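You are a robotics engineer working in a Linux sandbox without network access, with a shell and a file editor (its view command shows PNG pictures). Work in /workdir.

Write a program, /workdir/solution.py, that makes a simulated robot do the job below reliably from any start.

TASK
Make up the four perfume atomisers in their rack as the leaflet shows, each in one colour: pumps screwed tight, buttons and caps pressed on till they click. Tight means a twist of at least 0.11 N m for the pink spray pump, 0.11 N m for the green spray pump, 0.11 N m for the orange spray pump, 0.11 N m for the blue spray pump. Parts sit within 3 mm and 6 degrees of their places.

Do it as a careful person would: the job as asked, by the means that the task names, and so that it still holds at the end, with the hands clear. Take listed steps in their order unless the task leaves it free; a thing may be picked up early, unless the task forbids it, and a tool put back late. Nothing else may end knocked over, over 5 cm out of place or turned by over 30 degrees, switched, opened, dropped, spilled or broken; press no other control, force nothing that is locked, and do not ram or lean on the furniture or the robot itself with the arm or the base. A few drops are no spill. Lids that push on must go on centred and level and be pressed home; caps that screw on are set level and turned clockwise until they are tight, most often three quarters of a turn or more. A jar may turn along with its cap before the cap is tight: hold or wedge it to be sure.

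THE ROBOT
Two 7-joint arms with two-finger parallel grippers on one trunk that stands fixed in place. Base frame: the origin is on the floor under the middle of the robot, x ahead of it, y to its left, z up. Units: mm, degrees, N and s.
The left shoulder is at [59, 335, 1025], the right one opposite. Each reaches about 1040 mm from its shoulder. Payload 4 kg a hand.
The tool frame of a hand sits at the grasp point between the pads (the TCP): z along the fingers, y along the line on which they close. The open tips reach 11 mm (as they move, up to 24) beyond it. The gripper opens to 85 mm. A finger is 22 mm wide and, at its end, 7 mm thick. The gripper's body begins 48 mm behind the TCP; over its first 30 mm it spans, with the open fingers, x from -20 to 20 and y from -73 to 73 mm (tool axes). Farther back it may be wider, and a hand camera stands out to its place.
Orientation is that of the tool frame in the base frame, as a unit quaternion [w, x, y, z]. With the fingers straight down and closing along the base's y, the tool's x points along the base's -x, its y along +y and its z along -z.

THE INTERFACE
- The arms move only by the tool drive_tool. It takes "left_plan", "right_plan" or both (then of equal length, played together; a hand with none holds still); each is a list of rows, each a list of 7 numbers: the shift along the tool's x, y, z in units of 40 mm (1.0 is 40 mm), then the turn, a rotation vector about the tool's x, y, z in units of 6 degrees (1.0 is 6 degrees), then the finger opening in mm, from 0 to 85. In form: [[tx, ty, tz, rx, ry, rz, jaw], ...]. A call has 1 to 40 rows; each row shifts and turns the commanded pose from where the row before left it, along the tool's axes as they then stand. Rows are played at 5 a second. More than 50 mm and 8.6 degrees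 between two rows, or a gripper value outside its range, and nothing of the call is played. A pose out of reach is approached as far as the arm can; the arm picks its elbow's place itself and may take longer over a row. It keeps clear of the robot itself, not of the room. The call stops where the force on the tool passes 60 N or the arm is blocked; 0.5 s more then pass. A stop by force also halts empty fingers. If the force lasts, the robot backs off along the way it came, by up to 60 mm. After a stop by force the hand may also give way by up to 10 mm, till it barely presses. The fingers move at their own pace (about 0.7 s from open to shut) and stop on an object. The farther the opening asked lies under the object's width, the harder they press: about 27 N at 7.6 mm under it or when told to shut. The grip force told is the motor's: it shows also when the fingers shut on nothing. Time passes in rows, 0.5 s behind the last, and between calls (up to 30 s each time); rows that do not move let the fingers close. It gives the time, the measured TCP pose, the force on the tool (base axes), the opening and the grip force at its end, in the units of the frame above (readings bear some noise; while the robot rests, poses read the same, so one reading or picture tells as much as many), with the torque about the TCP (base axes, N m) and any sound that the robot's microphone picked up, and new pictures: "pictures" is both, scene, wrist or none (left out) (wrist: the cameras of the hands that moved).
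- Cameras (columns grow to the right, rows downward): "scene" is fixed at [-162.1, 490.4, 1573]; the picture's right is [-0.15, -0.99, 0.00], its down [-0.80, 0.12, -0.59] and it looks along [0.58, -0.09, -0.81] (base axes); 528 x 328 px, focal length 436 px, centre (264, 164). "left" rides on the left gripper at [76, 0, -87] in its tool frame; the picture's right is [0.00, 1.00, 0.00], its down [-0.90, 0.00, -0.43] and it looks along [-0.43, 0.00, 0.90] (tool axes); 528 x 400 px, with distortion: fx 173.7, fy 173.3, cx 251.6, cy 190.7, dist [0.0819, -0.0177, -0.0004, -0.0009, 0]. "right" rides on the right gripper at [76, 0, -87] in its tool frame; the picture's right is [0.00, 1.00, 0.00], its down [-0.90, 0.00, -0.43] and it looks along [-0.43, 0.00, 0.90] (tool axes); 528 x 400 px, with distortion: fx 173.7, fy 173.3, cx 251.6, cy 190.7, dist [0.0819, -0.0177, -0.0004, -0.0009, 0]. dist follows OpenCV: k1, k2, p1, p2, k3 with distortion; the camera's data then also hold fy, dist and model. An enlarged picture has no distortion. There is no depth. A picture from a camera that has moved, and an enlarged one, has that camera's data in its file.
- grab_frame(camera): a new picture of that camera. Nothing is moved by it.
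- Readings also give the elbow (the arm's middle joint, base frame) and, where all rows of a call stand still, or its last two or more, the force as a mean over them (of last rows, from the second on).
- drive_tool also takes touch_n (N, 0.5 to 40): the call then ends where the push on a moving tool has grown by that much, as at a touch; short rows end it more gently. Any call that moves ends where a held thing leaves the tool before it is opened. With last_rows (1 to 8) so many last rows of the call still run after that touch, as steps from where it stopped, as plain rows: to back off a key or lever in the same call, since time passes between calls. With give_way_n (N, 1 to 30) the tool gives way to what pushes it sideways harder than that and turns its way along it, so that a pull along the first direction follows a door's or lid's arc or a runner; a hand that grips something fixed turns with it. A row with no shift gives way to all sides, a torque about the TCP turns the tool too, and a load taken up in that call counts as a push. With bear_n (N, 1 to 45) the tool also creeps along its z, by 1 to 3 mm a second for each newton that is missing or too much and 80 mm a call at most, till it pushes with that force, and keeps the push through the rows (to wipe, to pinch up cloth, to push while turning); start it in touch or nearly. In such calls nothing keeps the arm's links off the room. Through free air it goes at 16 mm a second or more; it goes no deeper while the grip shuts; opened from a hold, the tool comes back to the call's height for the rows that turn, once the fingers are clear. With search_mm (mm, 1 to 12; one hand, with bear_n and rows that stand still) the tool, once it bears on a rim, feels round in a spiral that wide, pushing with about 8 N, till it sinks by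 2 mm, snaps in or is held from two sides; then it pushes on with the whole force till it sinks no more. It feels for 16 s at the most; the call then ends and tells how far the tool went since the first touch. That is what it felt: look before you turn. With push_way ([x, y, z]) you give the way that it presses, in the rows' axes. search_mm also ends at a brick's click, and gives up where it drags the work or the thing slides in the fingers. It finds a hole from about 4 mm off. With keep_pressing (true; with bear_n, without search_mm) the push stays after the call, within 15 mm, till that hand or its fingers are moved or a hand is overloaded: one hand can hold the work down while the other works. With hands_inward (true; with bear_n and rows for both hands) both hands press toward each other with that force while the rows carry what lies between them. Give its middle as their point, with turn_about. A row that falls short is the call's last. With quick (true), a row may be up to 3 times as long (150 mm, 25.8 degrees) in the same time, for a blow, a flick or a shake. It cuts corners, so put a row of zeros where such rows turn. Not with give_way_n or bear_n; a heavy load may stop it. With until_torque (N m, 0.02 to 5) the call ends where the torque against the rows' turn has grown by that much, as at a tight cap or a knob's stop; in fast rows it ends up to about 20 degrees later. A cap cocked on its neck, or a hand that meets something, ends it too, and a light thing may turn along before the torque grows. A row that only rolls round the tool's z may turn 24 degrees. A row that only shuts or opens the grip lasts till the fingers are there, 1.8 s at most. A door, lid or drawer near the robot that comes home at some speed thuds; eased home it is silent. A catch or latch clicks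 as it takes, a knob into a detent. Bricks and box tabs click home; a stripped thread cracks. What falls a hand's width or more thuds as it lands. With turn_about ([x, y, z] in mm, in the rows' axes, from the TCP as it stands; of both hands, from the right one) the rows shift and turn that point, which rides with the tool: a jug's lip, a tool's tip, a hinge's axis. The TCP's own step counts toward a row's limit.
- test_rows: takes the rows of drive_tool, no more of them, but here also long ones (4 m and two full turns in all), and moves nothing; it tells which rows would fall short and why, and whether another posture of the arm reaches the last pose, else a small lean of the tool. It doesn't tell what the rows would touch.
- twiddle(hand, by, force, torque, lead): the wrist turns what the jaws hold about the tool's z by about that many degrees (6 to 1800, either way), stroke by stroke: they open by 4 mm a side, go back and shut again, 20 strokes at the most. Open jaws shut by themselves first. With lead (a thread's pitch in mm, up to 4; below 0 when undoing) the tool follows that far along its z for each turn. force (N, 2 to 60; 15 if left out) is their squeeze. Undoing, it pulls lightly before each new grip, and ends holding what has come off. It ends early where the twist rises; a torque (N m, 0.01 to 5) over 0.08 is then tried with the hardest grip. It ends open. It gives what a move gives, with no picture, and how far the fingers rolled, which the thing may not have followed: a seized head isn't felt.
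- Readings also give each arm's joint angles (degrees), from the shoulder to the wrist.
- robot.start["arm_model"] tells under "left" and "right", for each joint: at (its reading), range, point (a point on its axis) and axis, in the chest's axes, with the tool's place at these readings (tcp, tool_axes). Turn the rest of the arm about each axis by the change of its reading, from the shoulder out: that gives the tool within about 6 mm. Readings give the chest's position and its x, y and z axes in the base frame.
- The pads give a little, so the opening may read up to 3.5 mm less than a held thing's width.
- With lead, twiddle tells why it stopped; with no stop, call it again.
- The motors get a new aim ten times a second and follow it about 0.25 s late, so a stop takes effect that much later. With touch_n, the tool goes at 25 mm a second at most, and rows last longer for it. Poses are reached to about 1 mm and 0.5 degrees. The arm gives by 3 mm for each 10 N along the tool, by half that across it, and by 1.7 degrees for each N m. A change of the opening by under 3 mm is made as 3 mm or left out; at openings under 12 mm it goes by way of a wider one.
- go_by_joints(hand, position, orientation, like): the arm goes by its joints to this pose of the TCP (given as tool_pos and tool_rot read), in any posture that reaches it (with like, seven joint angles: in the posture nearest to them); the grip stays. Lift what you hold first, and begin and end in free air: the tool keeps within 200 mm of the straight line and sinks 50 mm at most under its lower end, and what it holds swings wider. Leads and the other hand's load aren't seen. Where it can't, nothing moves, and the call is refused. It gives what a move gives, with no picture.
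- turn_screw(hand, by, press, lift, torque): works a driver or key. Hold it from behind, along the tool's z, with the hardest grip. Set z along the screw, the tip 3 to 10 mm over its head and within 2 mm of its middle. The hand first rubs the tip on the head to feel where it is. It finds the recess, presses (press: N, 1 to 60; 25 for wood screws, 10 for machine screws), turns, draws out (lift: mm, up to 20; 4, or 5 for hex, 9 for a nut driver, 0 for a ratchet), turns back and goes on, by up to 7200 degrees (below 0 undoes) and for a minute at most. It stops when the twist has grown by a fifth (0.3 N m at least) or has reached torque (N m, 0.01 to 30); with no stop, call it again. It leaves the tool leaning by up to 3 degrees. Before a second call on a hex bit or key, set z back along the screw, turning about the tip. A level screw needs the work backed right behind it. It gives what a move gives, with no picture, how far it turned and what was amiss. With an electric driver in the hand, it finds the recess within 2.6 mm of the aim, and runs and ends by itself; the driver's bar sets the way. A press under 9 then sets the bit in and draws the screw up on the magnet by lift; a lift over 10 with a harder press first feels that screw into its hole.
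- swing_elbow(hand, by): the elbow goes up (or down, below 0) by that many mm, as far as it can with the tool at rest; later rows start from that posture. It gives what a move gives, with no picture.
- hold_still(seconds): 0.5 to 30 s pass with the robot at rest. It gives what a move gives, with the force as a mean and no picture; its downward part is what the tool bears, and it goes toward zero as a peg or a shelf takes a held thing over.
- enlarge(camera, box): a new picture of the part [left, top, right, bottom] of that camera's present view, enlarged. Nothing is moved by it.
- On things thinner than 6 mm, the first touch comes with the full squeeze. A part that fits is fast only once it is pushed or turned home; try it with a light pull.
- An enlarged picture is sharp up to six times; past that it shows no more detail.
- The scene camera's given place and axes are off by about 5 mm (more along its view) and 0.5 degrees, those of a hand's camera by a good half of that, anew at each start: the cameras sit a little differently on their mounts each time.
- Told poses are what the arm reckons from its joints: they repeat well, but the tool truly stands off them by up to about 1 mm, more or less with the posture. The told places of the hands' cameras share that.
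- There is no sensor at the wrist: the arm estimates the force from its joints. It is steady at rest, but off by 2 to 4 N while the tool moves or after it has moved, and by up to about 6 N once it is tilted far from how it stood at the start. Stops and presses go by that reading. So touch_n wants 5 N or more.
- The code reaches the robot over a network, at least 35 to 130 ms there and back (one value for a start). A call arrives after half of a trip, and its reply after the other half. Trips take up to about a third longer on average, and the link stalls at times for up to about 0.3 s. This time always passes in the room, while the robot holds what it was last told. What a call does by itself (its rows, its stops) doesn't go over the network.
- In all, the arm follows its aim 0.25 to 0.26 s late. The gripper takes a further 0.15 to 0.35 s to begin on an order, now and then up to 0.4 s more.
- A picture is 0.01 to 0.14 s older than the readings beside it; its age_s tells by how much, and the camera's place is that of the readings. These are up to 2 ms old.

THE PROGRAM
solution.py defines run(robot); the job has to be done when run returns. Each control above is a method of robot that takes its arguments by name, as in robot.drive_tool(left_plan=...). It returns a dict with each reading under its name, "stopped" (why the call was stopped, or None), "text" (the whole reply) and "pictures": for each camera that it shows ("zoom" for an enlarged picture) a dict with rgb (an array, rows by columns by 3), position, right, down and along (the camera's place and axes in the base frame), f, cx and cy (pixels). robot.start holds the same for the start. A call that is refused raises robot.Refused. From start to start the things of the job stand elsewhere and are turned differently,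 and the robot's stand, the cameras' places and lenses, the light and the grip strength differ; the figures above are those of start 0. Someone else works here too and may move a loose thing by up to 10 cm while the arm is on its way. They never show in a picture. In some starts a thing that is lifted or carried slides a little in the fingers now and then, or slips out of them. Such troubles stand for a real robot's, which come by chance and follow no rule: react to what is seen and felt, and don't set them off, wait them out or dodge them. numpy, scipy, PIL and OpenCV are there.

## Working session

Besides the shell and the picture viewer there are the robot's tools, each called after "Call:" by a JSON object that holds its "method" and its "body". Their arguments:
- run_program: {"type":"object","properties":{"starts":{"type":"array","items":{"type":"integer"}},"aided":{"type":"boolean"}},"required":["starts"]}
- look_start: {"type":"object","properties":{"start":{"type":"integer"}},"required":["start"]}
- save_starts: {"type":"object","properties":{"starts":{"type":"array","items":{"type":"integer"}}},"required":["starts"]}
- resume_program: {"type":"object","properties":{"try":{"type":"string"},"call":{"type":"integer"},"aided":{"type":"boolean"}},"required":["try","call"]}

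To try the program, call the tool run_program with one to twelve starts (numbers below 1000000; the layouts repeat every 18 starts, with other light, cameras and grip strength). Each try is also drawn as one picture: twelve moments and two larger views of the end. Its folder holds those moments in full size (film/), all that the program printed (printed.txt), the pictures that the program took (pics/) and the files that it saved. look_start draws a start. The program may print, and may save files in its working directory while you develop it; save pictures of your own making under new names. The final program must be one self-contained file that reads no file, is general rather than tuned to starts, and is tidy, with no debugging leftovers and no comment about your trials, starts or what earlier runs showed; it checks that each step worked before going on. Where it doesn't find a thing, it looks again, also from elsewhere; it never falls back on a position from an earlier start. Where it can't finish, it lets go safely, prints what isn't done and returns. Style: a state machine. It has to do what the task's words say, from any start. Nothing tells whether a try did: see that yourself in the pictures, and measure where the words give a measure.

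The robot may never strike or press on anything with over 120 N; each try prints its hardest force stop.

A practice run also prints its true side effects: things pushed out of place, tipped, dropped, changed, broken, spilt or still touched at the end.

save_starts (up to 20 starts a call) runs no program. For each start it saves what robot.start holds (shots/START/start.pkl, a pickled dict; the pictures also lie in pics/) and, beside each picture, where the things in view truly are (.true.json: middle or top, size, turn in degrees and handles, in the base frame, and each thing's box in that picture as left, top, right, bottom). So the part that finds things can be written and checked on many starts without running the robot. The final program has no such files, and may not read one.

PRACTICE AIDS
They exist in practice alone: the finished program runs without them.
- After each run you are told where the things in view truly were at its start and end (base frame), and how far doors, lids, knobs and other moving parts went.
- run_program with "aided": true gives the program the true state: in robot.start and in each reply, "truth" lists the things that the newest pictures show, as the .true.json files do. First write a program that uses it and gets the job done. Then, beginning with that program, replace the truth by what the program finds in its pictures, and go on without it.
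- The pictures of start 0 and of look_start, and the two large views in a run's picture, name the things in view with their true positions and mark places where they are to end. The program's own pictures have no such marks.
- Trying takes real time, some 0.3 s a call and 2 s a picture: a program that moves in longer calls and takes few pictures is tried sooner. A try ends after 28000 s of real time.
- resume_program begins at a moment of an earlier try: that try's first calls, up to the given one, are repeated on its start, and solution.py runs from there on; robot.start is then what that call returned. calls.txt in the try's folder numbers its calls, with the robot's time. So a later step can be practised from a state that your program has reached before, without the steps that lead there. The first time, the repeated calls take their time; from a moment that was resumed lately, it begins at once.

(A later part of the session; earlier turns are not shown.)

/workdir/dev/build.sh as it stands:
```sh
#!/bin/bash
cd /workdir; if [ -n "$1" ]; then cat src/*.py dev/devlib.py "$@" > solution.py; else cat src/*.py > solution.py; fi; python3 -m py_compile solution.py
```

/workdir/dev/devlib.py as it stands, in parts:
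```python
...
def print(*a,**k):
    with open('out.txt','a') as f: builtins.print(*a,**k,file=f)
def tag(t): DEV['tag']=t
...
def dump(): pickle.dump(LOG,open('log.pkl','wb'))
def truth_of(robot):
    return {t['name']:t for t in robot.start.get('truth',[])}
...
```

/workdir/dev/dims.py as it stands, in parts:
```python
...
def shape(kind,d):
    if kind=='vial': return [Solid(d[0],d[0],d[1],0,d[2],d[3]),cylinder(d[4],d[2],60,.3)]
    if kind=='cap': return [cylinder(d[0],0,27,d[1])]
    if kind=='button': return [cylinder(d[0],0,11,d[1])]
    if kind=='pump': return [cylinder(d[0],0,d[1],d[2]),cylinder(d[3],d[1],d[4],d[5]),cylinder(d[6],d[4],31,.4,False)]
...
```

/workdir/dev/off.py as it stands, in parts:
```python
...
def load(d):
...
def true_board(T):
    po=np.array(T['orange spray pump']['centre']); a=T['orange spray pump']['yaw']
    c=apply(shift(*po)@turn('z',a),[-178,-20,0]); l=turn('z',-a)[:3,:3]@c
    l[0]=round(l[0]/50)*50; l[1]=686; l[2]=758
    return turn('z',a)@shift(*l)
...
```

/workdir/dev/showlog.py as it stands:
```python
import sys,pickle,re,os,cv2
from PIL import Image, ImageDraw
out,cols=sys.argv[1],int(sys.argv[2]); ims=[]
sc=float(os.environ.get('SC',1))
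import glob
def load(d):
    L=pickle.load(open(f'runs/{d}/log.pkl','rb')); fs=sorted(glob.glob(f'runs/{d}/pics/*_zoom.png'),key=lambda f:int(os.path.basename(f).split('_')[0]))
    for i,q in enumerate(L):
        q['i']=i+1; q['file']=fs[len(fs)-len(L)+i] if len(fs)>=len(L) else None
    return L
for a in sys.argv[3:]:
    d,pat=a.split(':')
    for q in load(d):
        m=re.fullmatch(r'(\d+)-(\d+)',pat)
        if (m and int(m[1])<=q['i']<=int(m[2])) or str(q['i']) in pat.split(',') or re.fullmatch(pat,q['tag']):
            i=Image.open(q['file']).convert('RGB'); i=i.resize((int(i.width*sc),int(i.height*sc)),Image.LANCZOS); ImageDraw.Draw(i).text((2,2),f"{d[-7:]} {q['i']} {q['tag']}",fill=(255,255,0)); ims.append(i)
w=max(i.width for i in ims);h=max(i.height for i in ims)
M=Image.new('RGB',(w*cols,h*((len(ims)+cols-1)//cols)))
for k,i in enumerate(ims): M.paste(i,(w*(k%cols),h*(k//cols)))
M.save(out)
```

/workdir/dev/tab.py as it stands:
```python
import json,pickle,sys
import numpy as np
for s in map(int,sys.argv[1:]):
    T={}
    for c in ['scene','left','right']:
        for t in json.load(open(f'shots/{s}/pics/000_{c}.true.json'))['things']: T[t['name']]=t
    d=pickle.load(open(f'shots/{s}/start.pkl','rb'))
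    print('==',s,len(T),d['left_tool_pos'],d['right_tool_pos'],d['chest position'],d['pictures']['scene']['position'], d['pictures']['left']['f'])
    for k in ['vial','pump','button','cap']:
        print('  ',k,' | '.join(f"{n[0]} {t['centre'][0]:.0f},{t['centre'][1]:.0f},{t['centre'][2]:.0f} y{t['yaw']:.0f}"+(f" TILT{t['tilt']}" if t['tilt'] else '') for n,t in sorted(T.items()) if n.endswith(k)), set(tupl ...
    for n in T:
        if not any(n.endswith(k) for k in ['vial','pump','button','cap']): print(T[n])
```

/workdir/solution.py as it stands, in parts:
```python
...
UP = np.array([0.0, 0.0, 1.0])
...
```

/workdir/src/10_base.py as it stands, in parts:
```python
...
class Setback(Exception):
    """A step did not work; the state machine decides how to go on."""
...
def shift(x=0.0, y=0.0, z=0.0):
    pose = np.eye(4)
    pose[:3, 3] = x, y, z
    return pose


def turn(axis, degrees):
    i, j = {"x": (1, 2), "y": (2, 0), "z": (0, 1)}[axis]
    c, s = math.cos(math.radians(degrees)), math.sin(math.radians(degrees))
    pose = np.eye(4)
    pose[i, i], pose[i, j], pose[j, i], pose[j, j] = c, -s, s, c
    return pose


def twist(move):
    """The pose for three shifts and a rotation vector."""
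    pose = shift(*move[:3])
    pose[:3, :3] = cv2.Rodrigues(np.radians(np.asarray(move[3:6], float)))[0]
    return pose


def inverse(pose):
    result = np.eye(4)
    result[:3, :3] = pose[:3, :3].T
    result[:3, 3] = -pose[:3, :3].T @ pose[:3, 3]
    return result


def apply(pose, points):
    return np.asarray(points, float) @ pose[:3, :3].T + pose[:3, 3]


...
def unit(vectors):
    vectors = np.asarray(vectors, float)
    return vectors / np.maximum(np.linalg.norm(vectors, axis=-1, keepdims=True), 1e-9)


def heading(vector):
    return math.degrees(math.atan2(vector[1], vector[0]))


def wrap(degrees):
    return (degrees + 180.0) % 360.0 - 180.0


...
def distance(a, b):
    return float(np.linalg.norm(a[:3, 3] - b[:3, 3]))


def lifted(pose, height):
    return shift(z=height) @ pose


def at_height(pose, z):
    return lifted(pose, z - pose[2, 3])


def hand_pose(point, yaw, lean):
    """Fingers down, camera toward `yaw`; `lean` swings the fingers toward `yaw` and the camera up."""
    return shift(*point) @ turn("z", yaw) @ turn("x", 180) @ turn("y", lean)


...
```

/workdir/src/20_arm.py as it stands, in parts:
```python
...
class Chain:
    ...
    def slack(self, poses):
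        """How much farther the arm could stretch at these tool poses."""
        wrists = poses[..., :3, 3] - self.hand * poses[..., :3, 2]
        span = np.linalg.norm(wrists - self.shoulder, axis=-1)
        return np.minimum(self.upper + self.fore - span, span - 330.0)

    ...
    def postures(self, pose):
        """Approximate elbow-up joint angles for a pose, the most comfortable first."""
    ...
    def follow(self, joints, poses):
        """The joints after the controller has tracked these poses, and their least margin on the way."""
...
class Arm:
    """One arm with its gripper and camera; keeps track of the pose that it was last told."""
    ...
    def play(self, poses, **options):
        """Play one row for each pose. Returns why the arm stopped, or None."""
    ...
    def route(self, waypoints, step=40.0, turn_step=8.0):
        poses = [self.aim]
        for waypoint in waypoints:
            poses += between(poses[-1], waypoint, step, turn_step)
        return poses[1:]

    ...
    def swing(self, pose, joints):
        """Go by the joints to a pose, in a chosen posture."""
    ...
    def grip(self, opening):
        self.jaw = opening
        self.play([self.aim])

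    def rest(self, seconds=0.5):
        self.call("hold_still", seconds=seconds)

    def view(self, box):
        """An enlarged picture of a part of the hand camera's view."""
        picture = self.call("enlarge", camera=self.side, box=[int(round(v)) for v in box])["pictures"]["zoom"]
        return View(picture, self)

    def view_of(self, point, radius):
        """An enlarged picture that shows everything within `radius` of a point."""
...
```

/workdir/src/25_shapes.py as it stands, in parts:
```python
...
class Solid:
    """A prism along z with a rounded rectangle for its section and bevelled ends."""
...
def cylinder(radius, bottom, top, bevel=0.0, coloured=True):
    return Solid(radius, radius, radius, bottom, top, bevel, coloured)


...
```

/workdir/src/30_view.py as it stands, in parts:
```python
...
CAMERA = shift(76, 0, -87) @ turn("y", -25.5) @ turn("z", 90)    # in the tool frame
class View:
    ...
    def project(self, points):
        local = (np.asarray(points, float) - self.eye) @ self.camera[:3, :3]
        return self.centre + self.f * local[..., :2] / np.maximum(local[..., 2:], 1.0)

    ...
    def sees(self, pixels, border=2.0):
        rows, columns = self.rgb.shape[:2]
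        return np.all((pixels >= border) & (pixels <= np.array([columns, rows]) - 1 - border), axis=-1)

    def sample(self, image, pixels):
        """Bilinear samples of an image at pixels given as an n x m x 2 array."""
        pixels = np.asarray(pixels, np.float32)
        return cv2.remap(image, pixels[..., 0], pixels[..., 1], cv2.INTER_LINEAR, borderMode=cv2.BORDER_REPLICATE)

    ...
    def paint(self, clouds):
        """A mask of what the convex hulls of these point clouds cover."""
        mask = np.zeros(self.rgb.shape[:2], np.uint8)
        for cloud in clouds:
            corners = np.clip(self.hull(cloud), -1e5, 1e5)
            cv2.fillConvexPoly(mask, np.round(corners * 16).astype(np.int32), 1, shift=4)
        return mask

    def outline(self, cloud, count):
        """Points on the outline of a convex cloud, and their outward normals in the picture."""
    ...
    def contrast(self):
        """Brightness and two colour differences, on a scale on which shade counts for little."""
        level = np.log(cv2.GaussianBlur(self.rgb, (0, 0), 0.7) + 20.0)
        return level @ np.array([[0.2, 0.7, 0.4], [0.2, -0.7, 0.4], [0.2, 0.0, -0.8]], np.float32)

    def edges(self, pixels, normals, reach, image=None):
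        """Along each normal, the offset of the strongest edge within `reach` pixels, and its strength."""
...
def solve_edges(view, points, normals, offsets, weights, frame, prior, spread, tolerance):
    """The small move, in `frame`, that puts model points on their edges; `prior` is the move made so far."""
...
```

```bash
cd /workdir && python3 dev/tab.py 0 1 2 3 4 5 6 7 8 9 10 11 12 13 14 15 16 17 | cut -c1-260; python3 -c "
import json
print(json.dumps(json.load(open('shots/0/pics/000_scene.true.json')))[:2500])"
```

```text
== 0 16 [363.5, 532.1, 1099.5] [373.0, 48.8, 1089.8] [0.0, 0.2, 1024.9] [-162.1  490.4 1573. ] 173.7
   vial b 396,701,788 y51 | g 151,631,788 y53 | o 499,302,788 y-168 | p 362,533,788 y48 {(28.0, 28.0, 60.0)}
   pump b 703,295,798 y-45 | g 742,257,798 y-45 | o 625,373,798 y-45 | p 664,334,798 y-45 {(25.0, 25.0, 71.0)}
   button b 337,678,763 y0 | g 476,453,763 y-22 | o 336,793,763 y70 | p 190,601,763 y147 {(13.0, 13.0, 11.0)}
   cap b 843,255,753 y-23 TILT180 | g 418,402,771 y-92 | o 489,371,771 y-130 | p 670,408,771 y91 {(25.0, 25.0, 27.0)}
== 1 16 [526.4, 132.4, 1027.1] [420.7, -344.5, 1078.9] [0.0, 0.2, 1024.9] [ 347.4 -472.6 2058.2] 173.7
   vial b 670,191,788 y89 | g 636,12,788 y62 | o 551,-60,788 y47 | p 565,176,788 y121 {(28.0, 28.0, 60.0)}
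   pump b 706,-388,798 y-90 | g 706,-443,798 y-90 | o 706,-278,798 y-90 | p 706,-333,798 y-90 {(25.0, 25.0, 71.0)}
   button b 551,-111,763 y-72 | g 623,236,763 y175 | o 558,240,763 y33 {(13.0, 13.0, 11.0)}
   cap b 606,-348,771 y21 | g 755,-305,771 y46 | o 658,-414,771 y-179 | p 560,-214,771 y-130 {(25.0, 25.0, 27.0)}
{'name': 'atomiser rack', 'centre': [716.0, -100.0, 772.0], 'size': [270.0, 75.0, 28.0], 'yaw': -90.0, 'tilt': 0, 'foot_top_z': [758.0, 786.0], 'box': [287, 231, 393, 260]}
== 2 16 [449.1, 98.4, 1085.1] [391.6, -242.1, 1110.7] [0.1, 0.0, 1025.0] [ 488.  -153.5 1759.1] 173.7
   vial b 758,164,788 y170 | g 627,84,788 y-96 | o 576,209,788 y141 | p 681,224,788 y176 {(28.0, 28.0, 60.0)}
   pump b 706,-338,798 y-90 | g 706,-393,798 y-90 | o 706,-228,798 y-90 | p 706,-283,798 y-90 {(25.0, 25.0, 71.0)}
   button b 617,-44,763 y-106 | g 747,218,763 y-179 | o 586,122,763 y-112 | p 550,2,763 y-145 {(13.0, 13.0, 11.0)}
   cap b 798,-293,771 y168 | g 609,-300,771 y-47 | o 538,-306,771 y-17 | p 548,-210,771 y46 {(25.0, 25.0, 27.0)}
== 3 16 [354.6, 547.2, 1106.3] [370.2, 64.4, 1028.9] [0.1, -0.1, 1024.7] [ 473.   301.1 1881. ] 173.7
   vial b 225,611,788 y-102 | g 272,935,754 y44 TILT90 | o 382,571,788 y67 | p 337,820,788 y107 {(28.0, 28.0, 60.0)}
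   pump b 703,366,798 y-45 | g 742,327,798 y-45 | o 625,444,798 y-45 | p 664,405,798 y-45 {(25.0, 25.0, 71.0)}
   button b 351,718,763 y117 | g 344,649,763 y-36 | o 378,621,763 y127 | p 166,749,763 y-133 {(13.0, 13.0, 11.0)}
   cap b 774,381,771 y-9 | g 451,492,771 y179 | o 622,580,771 y91 | p 719,196,753 y115 TILT180 {(25.0, 25.0, 27.0)}
== 4 16 [496.6, 221.3, 1025.2] [422.5, -181.4, 1101.3] [-0.0, 0.0, 1024.6] [ 469.2  -87.4 1824.1] 173.7
   vial b 582,280,788 y-4 | g 621,379,788 y114 | o 796,296,788 y158 | p 783,23,788 y16 {(28.0, 28.0, 60.0)}
   pump b 706,-238,798 y-90 | g 706,-293,798 y-90 | o 706,-128,798 y-90 | p 706,-183,798 y-90 {(25.0, 25.0, 71.0)}
   button b 643,-9,763 y-137 | g 615,64,763 y-2 | o 594,428,745 y-118 | p 550,143,763 y103 {(13.0, 13.0, 11.0)}
   cap b 552,-62,771 y71 | g 781,-261,771 y-64 | o 540,-237,771 y-177 | p 595,21,771 y117 {(25.0, 25.0, 27.0)}
== 5 16 [523.6, 143.8, 1022.8] [428.8, -165.2, 1082.2] [0.0, -0.2, 1024.8] [ 319.7  773.2 1164.1] 173.7
   vial b 556,193,788 y-61 | g 575,80,788 y-119 | o 731,333,788 y163 | p 774,197,788 y34 {(28.0, 28.0, 60.0)}
   pump b 706,-288,798 y-90 | g 706,-343,798 y-90 | o 706,-178,798 y-90 | p 706,-233,798 y-90 {(25.0, 25.0, 71.0)}
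   button b 716,256,763 y134 | g 784,310,763 y119 | o 642,191,763 y109 | p 603,258,763 y138 {(13.0, 13.0, 11.0)}
   cap b 631,-346,771 y-56 | g 626,-141,771 y29 | o 571,-65,771 y-12 | p 799,-122,771 y108 {(25.0, 25.0, 27.0)}
== 6 16 [376.2, -8.2, 1033.6] [373.1, -546.9, 1025.6] [-0.0, -0.1, 1025.0] [ 862.1  182.5 1453.9] 173.7
   vial b 653,-158,788 y98 | g 637,-324,788 y-179 | o 574,-565,788 y-53 | p 511,-273,788 y-67 {(28.0, 28.0, 60.0)}
   pump b 331,-667,798 y-135 | g 292,-706,798 y-135 | o 409,-590,798 y-135 | p 370,-628,798 y-135 {(25.0, 25.0, 71.0)}
   button b 607,-270,763 y98 | g 786,-286,763 y2 | o 815,-309,763 y120 | p 374,-416,763 y-100 {(13.0, 13.0, 11.0)}
   cap b 475,-645,771 y-169 | g 190,-618,771 y65 | o 318,-752,771 y28 | p 418,-473,771 y-32 {(25.0, 25.0, 27.0)}
== 7 16 [431.8, 158.6, 1071.1] [496.9, -220.6, 1027.9] [-0.2, -0.1, 1024.6] [ 538.9 -199.5 1734.3] 173.7
   vial b 704,334,788 y-133 | g 610,281,788 y-26 | o 790,202,788 y-55 | p 804,139,788 y-21 {(28.0, 28.0, 60.0)}
   pump b 706,-188,798 y-90 | g 706,-243,798 y-90 | o 706,-78,798 y-90 | p 706,-133,798 y-90 {(25.0, 25.0, 71.0)}
   button b 743,270,763 y163 | g 568,464,763 y-21 | o 780,382,763 y-155 {(13.0, 13.0, 11.0)}
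   cap b 545,-95,771 y81 | g 787,-228,771 y-115 | o 623,16,771 y-77 | p 607,-106,771 y-22 {(25.0, 25.0, 27.0)}
{'name': 'atomiser work board', 'centre': [686.0, 100.0, 771.0], 'size': [730.0, 340.0, 63.0], 'yaw': -90.0, 'tilt': 0, 'foot_top_z': [740.0, 803.0], 'box': [231, 152, 540, 280]}
== 8 16 [446.7, 111.6, 1110.1] [484.8, -246.4, 1015.1] [0.3, 0.2, 1024.7] [ 372.2  151.6 1771.4] 173.7
   vial b 749,277,788 y8 | g 589,245,788 y62 | o 795,94,788 y71 | p 685,265,788 y-145 {(28.0, 28.0, 60.0)}
   pump b 706,-338,798 y-90 | g 706,-393,798 y-90 | o 706,-228,798 y-90 | p 706,-283,798 y-90 {(25.0, 25.0, 71.0)}
   button b 804,314,763 y173 | g 542,-100,763 y-6 | o 686,359,746 y98 TILT90 | p 675,172,763 y37 {(13.0, 13.0, 11.0)}
   cap b 638,-90,771 y2 | g 759,-471,753 y-144 TILT180 | o 644,-175,771 y-83 | p 562,-178,771 y120 {(25.0, 25.0, 27.0)}
== 9 16 [451.5, 561.0, 1086.4] [375.1, 27.9, 1021.6] [-0.0, 0.1, 1024.8] [ 505.7  106.3 1790.4] 173.7
   vial b 297,632,788 y-152 | g 359,539,788 y-155 | o 353,719,788 y26 | p 408,429,788 y-27 {(28.0, 28.0, 60.0)}
   pump b 738,260,798 y-45 | g 777,221,798 y-45 | o 661,338,798 y-45 | p 699,299,798 y-45 {(25.0, 25.0, 71.0)}
   button b 397,651,763 y-51 | g 414,478,763 y-145 | o 327,782,746 y48 TILT90 | p 395,570,763 y-132 {(13.0, 13.0, 11.0)}
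   cap b 485,331,771 y103 | g 821,252,771 y-163 | o 767,298,771 y-155 | p 752,366,771 y-2 {(25.0, 25.0, 27.0)}
== 10 16 [452.4, -82.9, 1045.7] [341.8, -476.6, 1010.7] [-0.1, 0.1, 1024.8] [ 786.6  100.6 1487.4] 173.7
   vial b 537,-364,788 y-146 | g 453,-363,788 y66 | o 376,-450,788 y-31 | p 592,-224,788 y32 {(28.0, 28.0, 60.0)}
   pump b 296,-703,798 y-135 | g 257,-742,798 y-135 | o 374,-625,798 y-135 | p 335,-664,798 y-135 {(25.0, 25.0, 71.0)}
   button b 470,-411,763 y-69 | g 527,-587,763 y72 | o 464,-448,763 y29 | p 390,-381,763 y-40 {(13.0, 13.0, 11.0)}
   cap b 190,-670,771 y-90 | g 351,-732,771 y-128 | o 327,-515,771 y-107 | p 567,-551,771 y-119 {(25.0, 25.0, 27.0)}
== 11 14 [430.8, 159.4, 1098.9] [446.7, -310.3, 1038.9] [-0.0, 0.2, 1024.7] [ 459.8 -316.4 1783.5] 173.7
   vial b 582,133,788 y-74 | g 749,168,788 y-179 | o 642,383,754 y68 TILT90 | p 577,77,788 y-169 {(28.0, 28.0, 60.0)}
   pump b 706,-338,798 y-90 | g 706,-393,798 y-90 | o 706,-228,798 y-90 | p 706,-283,798 y-90 {(25.0, 25.0, 71.0)}
   button b 760,240,763 y-73 | o 602,194,763 y150 {(13.0, 13.0, 11.0)}
   cap b 562,-155,771 y42 | g 624,-75,771 y165 | o 588,-403,771 y93 | p 617,-14,771 y108 {(25.0, 25.0, 27.0)}
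== 12 16 [436.3, 143.2, 1073.5] [398.1, -230.6, 1109.6] [0.0, -0.1, 1024.8] [ 441.2 -274.9 1780.6] 173.7
   vial b 587,-27,788 y6 | g 736,237,788 y130 | o 561,38,788 y-159 | p 556,328,754 y-68 TILT90 {(28.0, 28.0, 60.0)}
   pump b 706,-388,798 y-90 | g 706,-443,798 y-90 | o 706,-278,798 y-90 | p 706,-333,798 y-90 {(25.0, 25.0, 71.0)}
   button b 705,88,763 y-76 | g 543,-175,763 y-132 | o 558,183,763 y-84 | p 552,126,763 y-54 {(13.0, 13.0, 11.0)}
   cap b 562,-102,771 y69 | g 634,-177,771 y-122 | o 799,-369,771 y-127 | p 646,-65,771 y-34 {(25.0, 25.0, 27.0)}
== 13 16 [499.7, 212.6, 1046.6] [425.4, -172.5, 1079.5] [0.1, 0.2, 1024.8] [ 310.9 -265.  2085.2] 173.7
   vial b 581,141,788 y98 | g 591,395,788 y130 | o 645,95,788 y140 | p 660,345,788 y86 {(28.0, 28.0, 60.0)}
   pump b 706,-188,798 y-90 | g 706,-243,798 y-90 | o 706,-78,798 y-90 | p 706,-133,798 y-90 {(25.0, 25.0, 71.0)}
   button b 631,477,745 y16 | g 791,346,763 y10 | o 756,378,763 y13 | p 654,-12,763 y55 {(13.0, 13.0, 11.0)}
   cap b 570,-234,771 y135 | g 588,203,771 y-153 | o 568,2,771 y-133 | p 754,-279,753 y142 {(25.0, 25.0, 27.0)}
== 14 16 [517.6, 165.2, 1039.0] [521.2, -349.2, 1015.3] [0.0, 0.2, 1024.7] [ 455.8  -55.4 1772.5] 173.7
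   vial b 737,201,788 y-149 | g 743,254,788 y9 | o 724,133,788 y-140 | p 789,109,788 y22 {(28.0, 28.0, 60.0)}
   pump b 706,-388,798 y-90 | g 706,-443,798 y-90 | o 706,-278,798 y-90 | p 706,-333,798 y-90 {(25.0, 25.0, 71.0)}
   button b 580,79,763 y130 | g 660,278,745 y71 | o 583,5,763 y-29 | p 651,-123,763 y-16 {(13.0, 13.0, 11.0)}
   cap b 573,-264,771 y14 | g 634,-371,771 y116 | o 796,-342,771 y-72 | p 622,-60,771 y-178 {(25.0, 25.0, 27.0)}
== 15 16 [534.8, 95.4, 1017.0] [462.1, -285.9, 1065.8] [-0.1, 0.1, 1024.7] [ 306.   744.3 1195.1] 173.7
   vial b 755,245,788 y121 | g 588,291,788 y-139 | o 643,-84,788 y-97 | p 614,-1,788 y-109 {(28.0, 28.0, 60.0)}
   pump b 706,-288,798 y-90 | g 706,-343,798 y-90 | o 706,-178,798 y-90 | p 706,-233,798 y-90 {(25.0, 25.0, 71.0)}
   button b 607,227,763 y17 | g 569,223,763 y80 | o 606,353,763 y-24 | p 668,240,763 y-90 {(13.0, 13.0, 11.0)}
   cap b 630,-245,771 y122 | g 569,-80,771 y160 | o 610,-413,753 y139 TILT180 | p 784,-328,771 y112 {(25.0, 25.0, 27.0)}
== 16 16 [425.7, 174.0, 1084.6] [462.5, -286.6, 1103.2] [0.0, 0.1, 1024.8] [ 457.3 -144.6 1814.6] 173.7
   vial b 589,120,788 y-129 | g 805,57,788 y-92 | o 754,186,788 y-166 | p 551,192,788 y101 {(28.0, 28.0, 60.0)}
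   pump b 706,-388,798 y-90 | g 706,-443,798 y-90 | o 706,-278,798 y-90 | p 706,-333,798 y-90 {(25.0, 25.0, 71.0)}
   button b 576,242,763 y177 | g 770,146,763 y141 | o 624,-28,763 y102 | p 559,77,763 y151 {(13.0, 13.0, 11.0)}
   cap b 588,-142,771 y13 | g 641,12,771 y156 | o 550,-187,771 y148 | p 637,-215,771 y29 {(25.0, 25.0, 27.0)}
== 17 16 [376.6, -15.2, 1017.1] [354.2, -493.5, 1080.2] [0.0, -0.2, 1024.9] [ 466.8   25.3 1776.1] 173.7
   vial b 775,-35,754 y-41 TILT90 | g 750,-285,788 y15 | o 485,-297,788 y-177 | p 565,-292,788 y-62 {(28.0, 28.0, 60.0)}
   pump b 367,-632,798 y-135 | g 328,-671,798 y-135 | o 444,-554,798 y-135 | p 405,-593,798 y-135 {(25.0, 25.0, 71.0)}
   button b 662,-191,763 y168 | g 627,-507,763 y-7 | o 832,-244,763 y33 | p 719,-217,763 y26 {(13.0, 13.0, 11.0)}
   cap b 388,-675,771 y-65 | g 527,-347,771 y20 | o 243,-577,771 y-160 | p 383,-517,771 y-158 {(25.0, 25.0, 27.0)}
{"time_s": 0.0, "things": [{"name": "pink perfume vial", "centre": [362.0, 533.0, 788.0], "size": [28.0, 28.0, 60.0], "yaw": 48.0, "tilt": 0, "foot_top_z": [758.0, 818.0], "box": [203, 173, 223, 199]}, {"name": "green perfume vial", "centre": [151.0, 631.0, 788.0], "size": [28.0, 28.0, 60.0], "yaw": 53.0, "tilt": 0, "foot_top_z": [758.0, 818.0], "box": [156, 274, 181, 302]}, {"name": "orange perfume vial", "centre": [499.0, 302.0, 788.0], "size": [28.0, 28.0, 60.0], "yaw": -168.0, "tilt": 0, "foot_top_z": [758.0, 818.0], "box": [298, 114, 315, 138]}, {"name": "blue perfume vial", "centre": [396.0, 701.0, 788.0], "size": [28.0, 28.0, 60.0], "yaw": 51.0, "tilt": 0, "foot_top_z": [758.0, 818.0], "box": [122, 170, 145, 196]}, {"name": "pink spray pump", "centre": [664.0, 334.0, 798.0], "size": [25.0, 25.0, 71.0], "yaw": -45.0, "tilt": 0, "foot_top_z": [763.0, 834.0], "box": [276, 64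, 286, 77]}, {"name": "pink spray button", "centre": [190.0, 601.0, 763.0], "size": [13.0, 13.0, 11.0], "yaw": 147.0, "tilt": 0, "foot_top_z": [758.0, 769.0], "box": [182, 266, 190, 275]}, {"name": "pink atomiser cap", "centre": [670.0, 408.0, 771.0], "size": [25.0, 25.0, 27.0], "yaw": 91.0, "tilt": 0, "foot_top_z": [758.0, 785.0], "box": [247, 77, 257, 91]}, {"name": "green spray pump", "centre": [742.0, 257.0, 798.0], "size": [25.0, 25.0, 71.0], "yaw": -45.0, "tilt": 0, "foot_top_z": [763.0, 834.0], "box": [300, 41, 310, 54]}, {"name": "green spray button", "centre": [476.0, 453.0, 763.0], "size": [13.0, 13.0, 11.0], "yaw": -22.0, "tilt": 0, "foot_top_z": [758.0, 769.0], "box": [241, 143, 247, 150]}, {"name": "green atomiser cap", "centre": [418.0, 402.0, 771.0], "size": [25.0, 25.0, 27.0], "yaw": -92.0, "tilt": 0, "foot_top_z": [758.0, 785.0], "box": [264, 154, 275, 169]}, {"name": "orange spray pump", "centre": [625.0, 373.0, 798.0], "size": [25.0, 25.0, 71.0], "yaw": -45.0, "tilt": 0, "foot_top_z": [763.0, 834.0], "box": [263, 76, 273, 89]}, {"name": "orange spray button", "centre": [336.0, 793.0, 763.0], "size": [13.0, 13.0, 11.0], "yaw": 70.0, "tilt": 0, "foot_top_z": [758.0, 769.0], "box": [87, 214, 95, 221]}, {"name": "orange atomiser cap", "centre": [489.0, 371.0, 771.0], "size": [25.0, 25.0, 27.0], "yaw": -130.0, "tilt": 0, "foot_top_z": [758.0, 785.0], "box": [273, 128, 283, 143]}, {"name": "blue spray pump", "centre": [703.0, 295.0, 798.0], "size": [25.0, 25.0, 71.0], "yaw": -45.0, "tilt": 0, "foot_top_z": [763.0, 834.0], "box": [289, 52, 298, 65]}, {"name": "blue spray
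```

View /workdir/runs/008_start0/pics/000_scene.png

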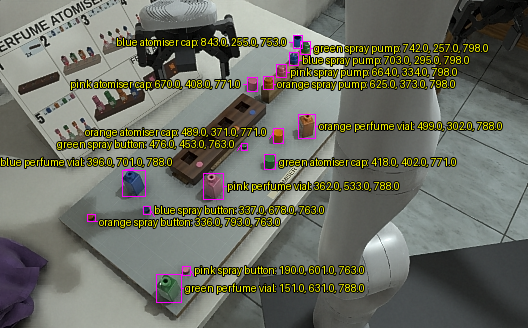

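```bash
cd /workdir && SC=0.7 python3 dev/showlog.py dev/a.png 4 '007_start12:survey|home|.*vial' && python3 -c "
from PIL import Image; print(Image.open('dev/a.png').size)"
```

```text
(1476, 1395)
```

View /workdir/dev/a.png

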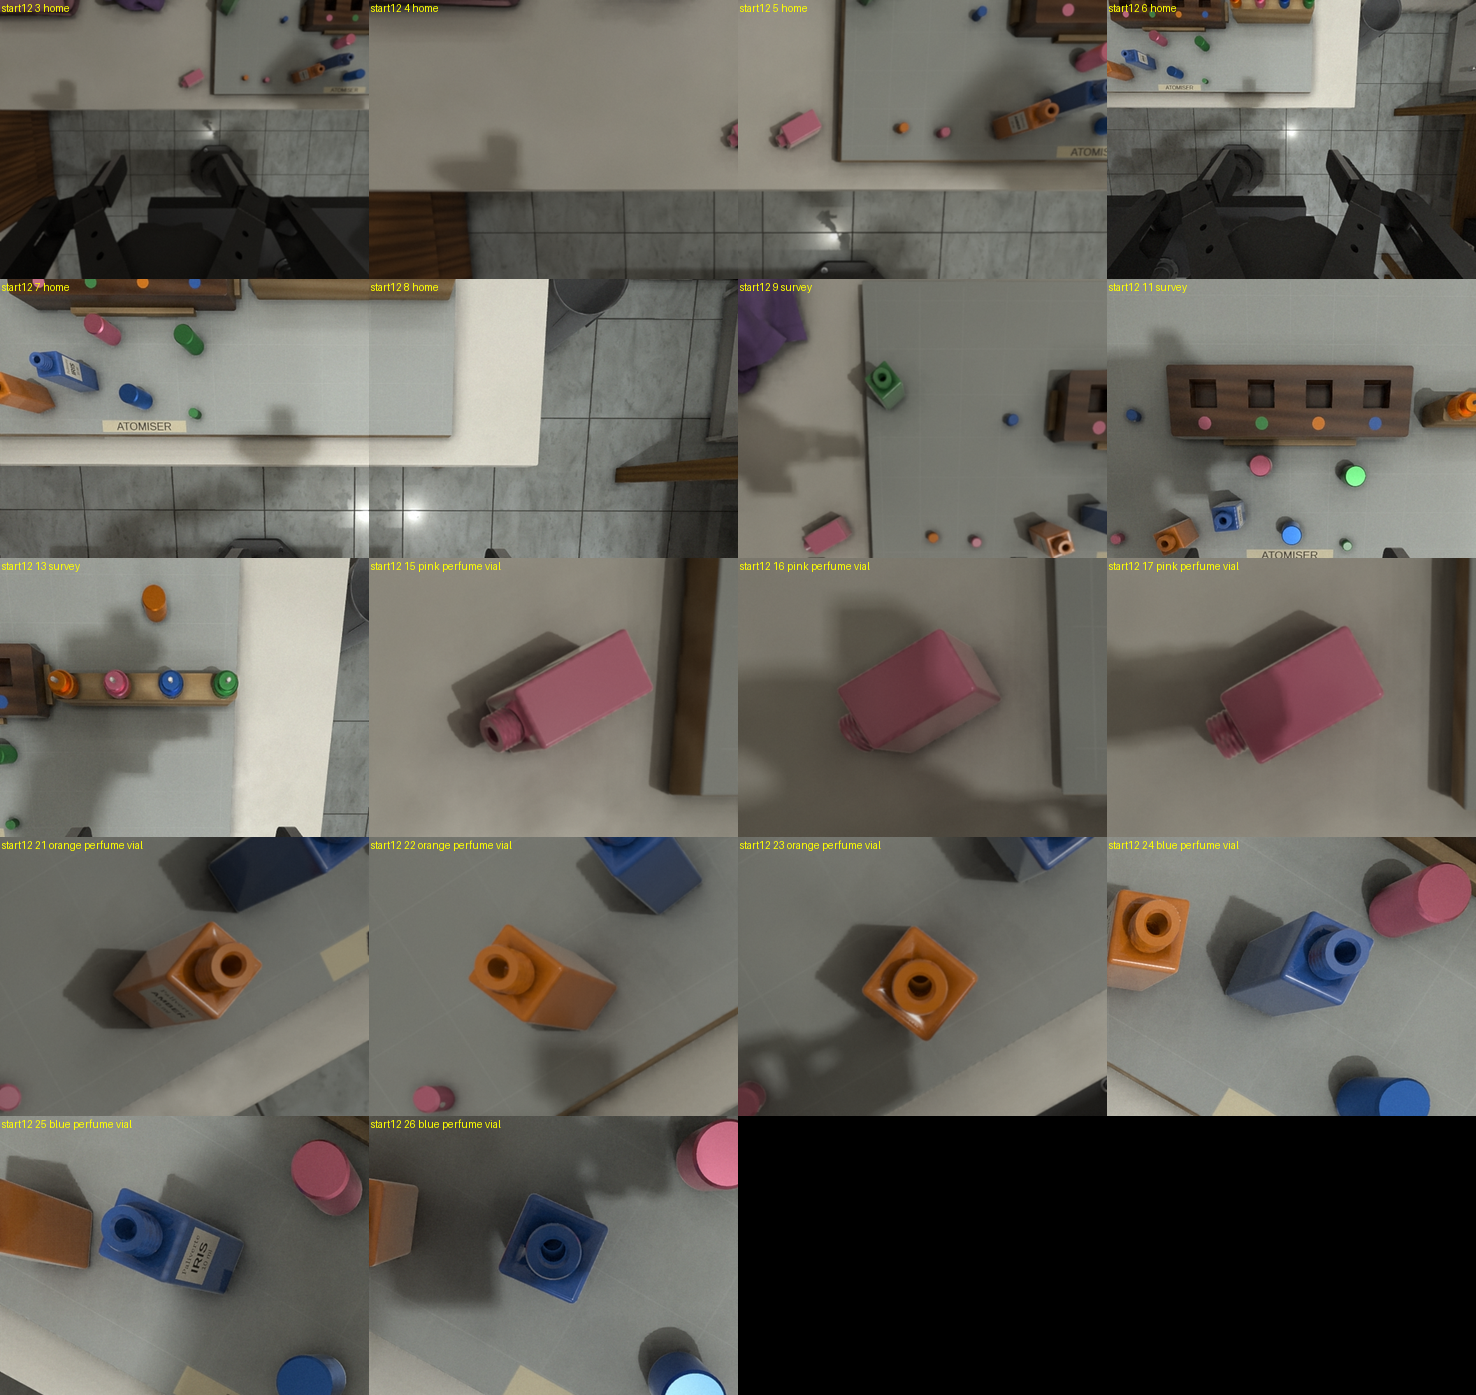

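```bash
cd /workdir && cat dev/rect.py | head -40; python3 - <<'E'
import pickle
d=pickle.load(open('shots/2/start.pkl','rb'))
print(d['arm_model']['left']['range'], d['arm_model']['right']['range'])
print([k for k in d]); print(d['text'][:1500])
E
tail -30 runs/007_start12/printed.txt | cut -c1-300; head -5 runs/007_start12/calls.txt
```

```text
exec(open("/workdir/dev/dims.py").read().rsplit("if __name__",1)[0])
def rect(v,B,z,x0,x1,y0,y1,k):
    X,Y=np.meshgrid(np.arange(x0,x1,1/k),np.arange(y1,y0,-1/k)); im=v.sample(v.rgb,v.project(apply(B,np.stack([X,Y,0*X+z],-1))))
    im=np.ascontiguousarray((255*(np.clip(im,0,255)/255)**.6).astype(np.uint8))
    for x in range(int(math.ceil(x0/10))*10,x1,10):
        cv2.line(im,(int((x-x0)*k),0),(int((x-x0)*k),8),(255,255,0)); 
        if x%20==0: cv2.putText(im,str(x),(int((x-x0)*k)-8,20),0,.35,(255,255,0))
    for y in range(int(math.ceil(y0/10))*10,y1,10): cv2.line(im,(0,int((y1-y)*k)),(8,int((y1-y)*k)),(255,255,0)); cv2.putText(im,str(y),(10,int((y1-y)*k)+4),0,.35,(255,255,0))
    return im
if __name__=='__main__':
  ims=[];dots=[];R=[]
  for d,tg in (('005_start17','roll'),('005_start10','roll'),('005_start6','roll'),('007_start12','survey'),('007_start0','survey')):
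    L=load(d);T=truth(L);B=true_board(T)
    err={s:np.median([-ffit(view(q),[11,11,5,0])[0] for q in L if q['tag'] in('fing','fing85') and q['side']==s] or [[0,0,0]],axis=0) for s in('left','right')}
    for q in L:
        if not q['tag'].startswith(tg): continue
        v=view(q,err[q['side']])
        if tg=='survey' and d.endswith('12') and q['i']>9: ims.append(rect(v,B,28 if q['i']==11 else 45,-160 if q['i']==11 else 100,160 if q['i']==11 else 420,-30,80,4.5))
        o=[]
        for x in (-96,-32,32,96):
            try:
                a,P,N,of,s,res=pfit(v,[cylinder(7,-.01,0)],B@shift(x,7,28),[5,5,.001,.001,.001,.001]); b,P2,N2,of2,s2,res2=pfit(v,[Solid(14.7,14.7,.3,-.01,0)],B@shift(x,38,28),[5,5,.001,.001,.001,.001])
            except Exception: continue
            if len(P)==80 and len(P2)==80 and np.median(abs(res))<.5:
                o.append([*((inverse(B)@a)[:2,3]-[x,0]),*(inverse(B)@(b-a)[:,3])[:2],7+np.median(of)/v.scale(P[0]),14.7+np.median(of2)/v.scale(P[0])])
        if o: print(d,q['tag'],len(o),np.median(o,axis=0)); R+=o
  print(np.median(R,axis=0)); mont(ims,1)
[[-175.0, 175.0], [-126.0, 126.0], [-175.0, 175.0], [2.0, 145.0], [-175.0, 175.0], [-117.0, 117.0], [-175.0, 175.0]] [[-175.0, 175.0], [-126.0, 126.0], [-175.0, 175.0], [2.0, 145.0], [-175.0, 175.0], [-117.0, 117.0], [-175.0, 175.0]]
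['stopped', 'text', 't', 'left_tool_pos', 'left_tool_rot', 'left_ft_force', 'left_ft_torque', 'left_finger_gap', 'left_grasp_force', 'left_joint angles', 'left_elbow', 'right_tool_pos', 'right_tool_rot', 'right_ft_force', 'right_ft_torque', 'right_finger_gap', 'right_grasp_force', 'right_joint angles', 'right_elbow', 'chest position', 'chest axes', 'pictures', 'arm_model']
t: 0.0
left_tool_pos: [449.1, 98.4, 1085.1]
left_tool_rot: [0.0, 0.0, 1.0, 0.0]
left_ft_force: [0.0, 0.0, 0.0]
left_ft_torque: [0.0, 0.0, 0.0]
left_finger_gap: 85.1
left_grasp_force: 0.0
left_joint angles: [13.5, 21.6, -26.4, 74.9, 9.5, 85.7, 141.0]
left_elbow: [209.0, 300.0, 1417.2]
right_tool_pos: [391.6, -242.1, 1110.7]
right_tool_rot: [0.001, 0.001, 1.0, 0.001]
right_ft_force: [0.0, 0.0, 0.0]
right_ft_torque: [0.0, 0.0, 0.0]
right_finger_gap: 85.1
right_grasp_force: 0.1
right_joint angles: [126.0, -26.3, 80.6, 92.0, 25.9, 92.2, 134.6]
right_elbow: [175.0, -470.0, 1405.2]
chest position: [0.1, 0.0, 1025.0]
chest axes: [[1.0, 0.0, 0.0], [0.0, 1.0, 0.0], [0.0, 0.0, 1.0]]
1 0.0 s enlarge
2 0.1 s enlarge
3 9.7 s go_by_joints
4 10.8 s hold_still
5 10.8 s enlarge
```

```bash
cd /workdir && cat > src/35_fit.py <<'E'
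# ---------------------------------------------------------------- models and their fit to pictures

SHAPES = {
    "vial": [Solid(13.9, 13.9, 2.0, 0.0, 50.5, 2.0), cylinder(8.5, 50.5, 60.0, 0.3)],
    "pump": [cylinder(12.5, 0.0, 15.0, 1.0), cylinder(9.0, 15.0, 23.0, 0.5), cylinder(2.0, 23.0, 31.0, 0.4, False),
             cylinder(3.0, -10.0, 0.0, 0.0, False), cylinder(1.5, -40.0, -10.0, 0.0, False)],
    "button": [cylinder(6.35, 0.0, 11.0, 0.8)],
    "cap": [cylinder(12.4, 0.0, 27.0, 0.8)],
}
PAD = Solid(11.0, 19.0, 5.0, 0.0, 6.5)


def tip_reach(gap):
    """How far the finger tips stand beyond the tool's centre at this opening."""
    return math.sqrt(57.5 ** 2 - (gap / 2 - 5.7) ** 2) - 33.0


def pad_clouds(gap):
    x, along, out = PAD.cloud.T
    return [np.column_stack([x, side * (gap / 2 + out), along - 19.0 + tip_reach(gap)]) for side in (1, -1)]


def finger_clouds(gap):
    """Convex pieces, in the tool frame, that cover the fingers and the gripper's body."""
    half, tip = gap / 2, tip_reach(gap)
    sections = ((11.5, half, half + 7.5, tip), (11.5, half, half + 8, tip - 7), (13, half, half + 15, tip - 8),
                (13, half, half + 15, tip - 38), (19, half - 2, half + 32, tip - 51), (20, 0, 66, -62), (20, 0, 73, -88))
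    rings = [np.array([[x, y, z] for x in (-width, width) for y in (inner, outer)]) for width, inner, outer, z in sections]
    return [np.vstack(pair) * [1, side, 1] for pair in zip(rings, rings[1:]) for side in (1, -1)]


def hidden(points, eye, bodies, margin):
    """Which points lie behind one of the bodies, given as (solid, pose) pairs."""
    steps = np.concatenate([np.arange(1.5, 30.0, 1.5), np.arange(30.0, 130.0, 3.0)])
    rays = points[:, None] + unit(eye - points)[:, None] * steps[:, None]
    covered = np.zeros(len(points), bool)
    for solid, pose in bodies:
        covered |= solid.distance(apply(inverse(pose), rays)).min(axis=1) < margin
    return covered


def contour(view, solids, pose, blockers=(), count=72):
    """The visible outline of a thing: points in space and their normals in the picture."""
    fingers = view.paint([apply(view.tool, cloud) for cloud in finger_clouds(view.gap)])
    found = []
    for solid in solids:
        points, normals = view.outline(apply(pose, solid.cloud), count)
        pixels = view.project(points)
        keep = view.sees(pixels, 5.0) & ~hidden(points, view.eye, [(s, pose) for s in solids if s is not solid], 0.1)
        keep &= ~hidden(points, view.eye, blockers, 1.0)
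        beyond = np.abs(apply(inverse(view.tool), points) - [0, 0, 0])[:, 1] > view.gap / 2 + 2.5
        keep &= ~(beyond & (view.sample(fingers, pixels[None])[0] > 0))
        found.append((points[keep], normals[keep]))
    return np.vstack([points for points, _ in found]), np.vstack([normals for _, normals in found])


def fit(view, solids, pose, frame, spread, reaches=(3.0, 2.0, 1.2, 0.7, 0.5), blockers=()):
    """Move a model onto its edges, within `spread` along and about the axes of `frame`.

    Returns the pose and the share of the outline that lies on an edge.
    """
    scale, total, support = view.scale(frame[:3, 3]), np.zeros(6), 0.0
    for reach in reaches:
        points, normals = contour(view, solids, pose, blockers)
        if len(points) < 12:
            return pose, 0.0
        offsets, strengths = view.edges(view.project(points), normals, max(reach * scale, 1.5))
        weights = np.minimum(strengths / 0.015, 1.0)
        move, misses = solve_edges(view, points, normals, offsets, weights, frame, total,
                                   np.maximum(spread, 1e-3), max(0.5, reach * scale / 6))
        total += move
        pose = frame @ twist(move) @ inverse(frame) @ pose
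        support = float(np.mean(weights * (np.abs(misses) < max(1.0, 0.3 * scale))))
    return pose, support


def camera_offset(view):
    """How far the hand's camera sits from its given place, from the open finger tips; None if they are unclear."""
    offset, scale, darkness = np.zeros(3), view.scale(view.tool[:3, 3]), -view.contrast[..., 0]
    for reach in (4.0, 2.5, 1.2, 0.6, 0.6):
        outlines = [view.outline(apply(view.tool, cloud + offset), 120) for cloud in pad_clouds(view.gap)]
        points, normals = (np.vstack(pieces) for pieces in zip(*outlines))
        x, y, z = (apply(inverse(view.tool), points) - offset).T
        z = z - tip_reach(view.gap)
        keep = ((z > -6) | ((np.abs(y) < view.gap / 2 + 0.1) & (x < 0) & (z > -33))) & view.sees(view.project(points), 5)
        offsets, strengths = view.edges(view.project(points[keep]), normals[keep], reach * scale, darkness)
        move, misses = solve_edges(view, points[keep], normals[keep], offsets, np.minimum(strengths / 0.02, 1.0),
                                   view.tool, np.r_[offset, 0, 0, 0], [3, 3, 3, 1e-3, 1e-3, 1e-3], max(0.5, reach * scale / 6))
        offset += move[:3]
    return -offset if np.median(np.abs(misses)) < 0.5 else None


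E
cat > dev/elib.py <<'E'
def vantage(arm,P,yaw,lean,beta,side,D):
    T=hand_pose([0,0,0],yaw,lean)
    ray=T[:3,:3]@unit([-math.tan(math.radians(beta)),math.tan(math.radians(side)),1])
    return shift(*(P-D*ray-T[:3,:3]@CAMERA[:3,3]))@T
def goto(arm,T):
    ps=arm.chain.postures(T)
    if not ps or arm.chain.slack(T)<10: raise Setback('unreachable')
    q,m=arm.chain.follow(arm.joints,arm.route([T]))
    if m>8 and abs(q-ps[0]).max()<60: arm.move(T)
    else:
        print('like',ps[0]); arm.swing(T,ps[0])
    arm.rest(); return True
def travel(arm,T,z=880):
    a=arm.aim
    if a[2,3]<z: arm.move(at_height(a,z))
    goto(arm,at_height(T,max(z,T[2,3])))
    if T[2,3]<z: arm.move(T); arm.rest()
class FlatSet:
    pass
def moved(s,x,y):
    import copy
    c=copy.copy(s); c.cloud=s.cloud+[x,y,0]; c.distance=lambda p:np.full(p.shape[:-1],99.); return c
RACK=[moved(cylinder(7,27.99,28),x,7) for x in(-96,-32,32,96)]+[moved(Solid(14.5,14.5,.3,27.99,28),x,38) for x in(-96,-32,32,96)]
def look_fit(arm,solids,pose,centre,radius,spread,name):
    tag(name); v=arm.view_of(centre,radius); F=shift(*centre)
    p,s=fit(v,solids,pose,F,spread)
    print('FIT',name,(p-pose)[:3,3],'yaw',round(heading(p[:3,0]),2),'support',round(s,2)); return p
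def setup(robot):
    rd=dict(robot.start); arms=[Arm(robot,s,rd) for s in('left','right')]
    T=truth_of(robot); B=true_board(T)
    for a in arms:
        sg=1 if a.side=='left' else -1
        goto(a,hand_pose([560,420*sg,980],0,15))
        tag('fing'); e=camera_offset(a.view([150,180,354,334])); print('cam',e); a.camera_error=e if e is not None else np.zeros(3)
    return arms,T,B
def park(a): travel(a,hand_pose([560,420*(1 if a.side=='left' else -1),980],0,15))
def tpose(t,kind):
    return shift(*t['centre'][:2],t['foot_top_z'][0]+(40 if kind=='pump' else 0))@turn('z',t['yaw'])
def pick(arm,kind,pose,yaw,lean,h,opening):
    c=pose[:3,3]+[0,0,h]
    G=hand_pose(c,yaw,lean); arm.jaw=85
    travel(arm,lifted(G,70)@shift(-20,0,0),max(870,G[2,3]+70))
    pose=look_fit(arm,SHAPES[kind][:3],pose,c,40,[5,5,0,0,0,4 if kind=='vial' else 0],kind)
    if kind=='vial': yaw=yaw+wrap(4*(heading(pose[:3,0])-yaw))/4
    G=hand_pose(pose[:3,3]+[0,0,h],yaw,lean); arm.jaw=opening
    arm.move(lifted(G,45)); arm.move(G,step=15); arm.rest(); arm.grip(0); arm.rest()
    tag('held'); arm.view([150,150,354,304])
    held=inverse(arm.pose)@pose
    return held
def down(arm,dz,step=2,**o):
    return arm.play(arm.route([lifted(arm.aim,-dz)],step),**o)
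def settle(arm,T):
    arm.move(T); arm.rest()
E
cat > dev/e1.py <<'E'
def run(robot):
    try:
        (L,R),T,B=setup(robot)
        cols=['pink','green','orange','blue']
        col=min(cols,key=lambda c:abs(wrap(T[c+' perfume vial']['yaw']+90))); print(col)
        px=-96+64*cols.index(col); arm=L
        P=apply(B,[px,38,28]); 
        G=hand_pose(P+[0,0,35],0,20)
        travel(arm,lifted(G,70)@shift(-30,0,0))
        B2=look_fit(arm,RACK,B,P,80,[5,5,2,0,0,1],'rack')
        B2=look_fit(arm,RACK,B2,P,45,[5,5,0,0,0,.1],'rack')
        t=T[col+' perfume vial']
        held=pick(arm,'vial',tpose(t,'vial'),t['yaw']+90,20,55,50)
        goal=B2@shift(px,38,28)
        H=goal@inverse(held)
        travel(arm,lifted(H,12),870); tag('hover'); arm.view([150,150,354,304])
        for dx,dy in ((0,0),(1,0),(-1,0),(2,0),(-2,0),(0,1),(0,-1),(0,2),(0,-2),(3,0),(0,3)):
            print('TRY',dx,dy); Q=shift(dx,dy,0)@H
            settle(arm,lifted(Q,4)); print('off',(arm.pose-H)[:3,3])
            s=down(arm,12,1,touch_n=6); arm.rest(); print('RES',dx,dy,s,(arm.pose-H)[:3,3],arm.force)
            arm.move(lifted(Q,4),step=10)
        tag('hover'); arm.view([150,150,354,304])
        settle(arm,shift(2,2,1)@H)
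        way=(arm.aim[:3,:3].T@-UP).tolist()
        arm.play([arm.aim]*5,bear_n=8,search_mm=4,push_way=way); arm.aim=arm.pose; arm.rest(); print('SEARCH',(arm.pose-H)[:3,3])
        down(arm,25,2,touch_n=6); arm.rest(); print('DEPTH',(arm.pose-H)[:3,3])
        tag('in'); arm.view([150,150,354,304])
        arm.grip(45); arm.move(lifted(arm.aim,60)); tag('after'); arm.view_of(P,60)
    except Exception: builtins.print(traceback.format_exc())
    dump()
E
dev/build.sh dev/elib.py dev/e1.py
```

```text
(no output)
```

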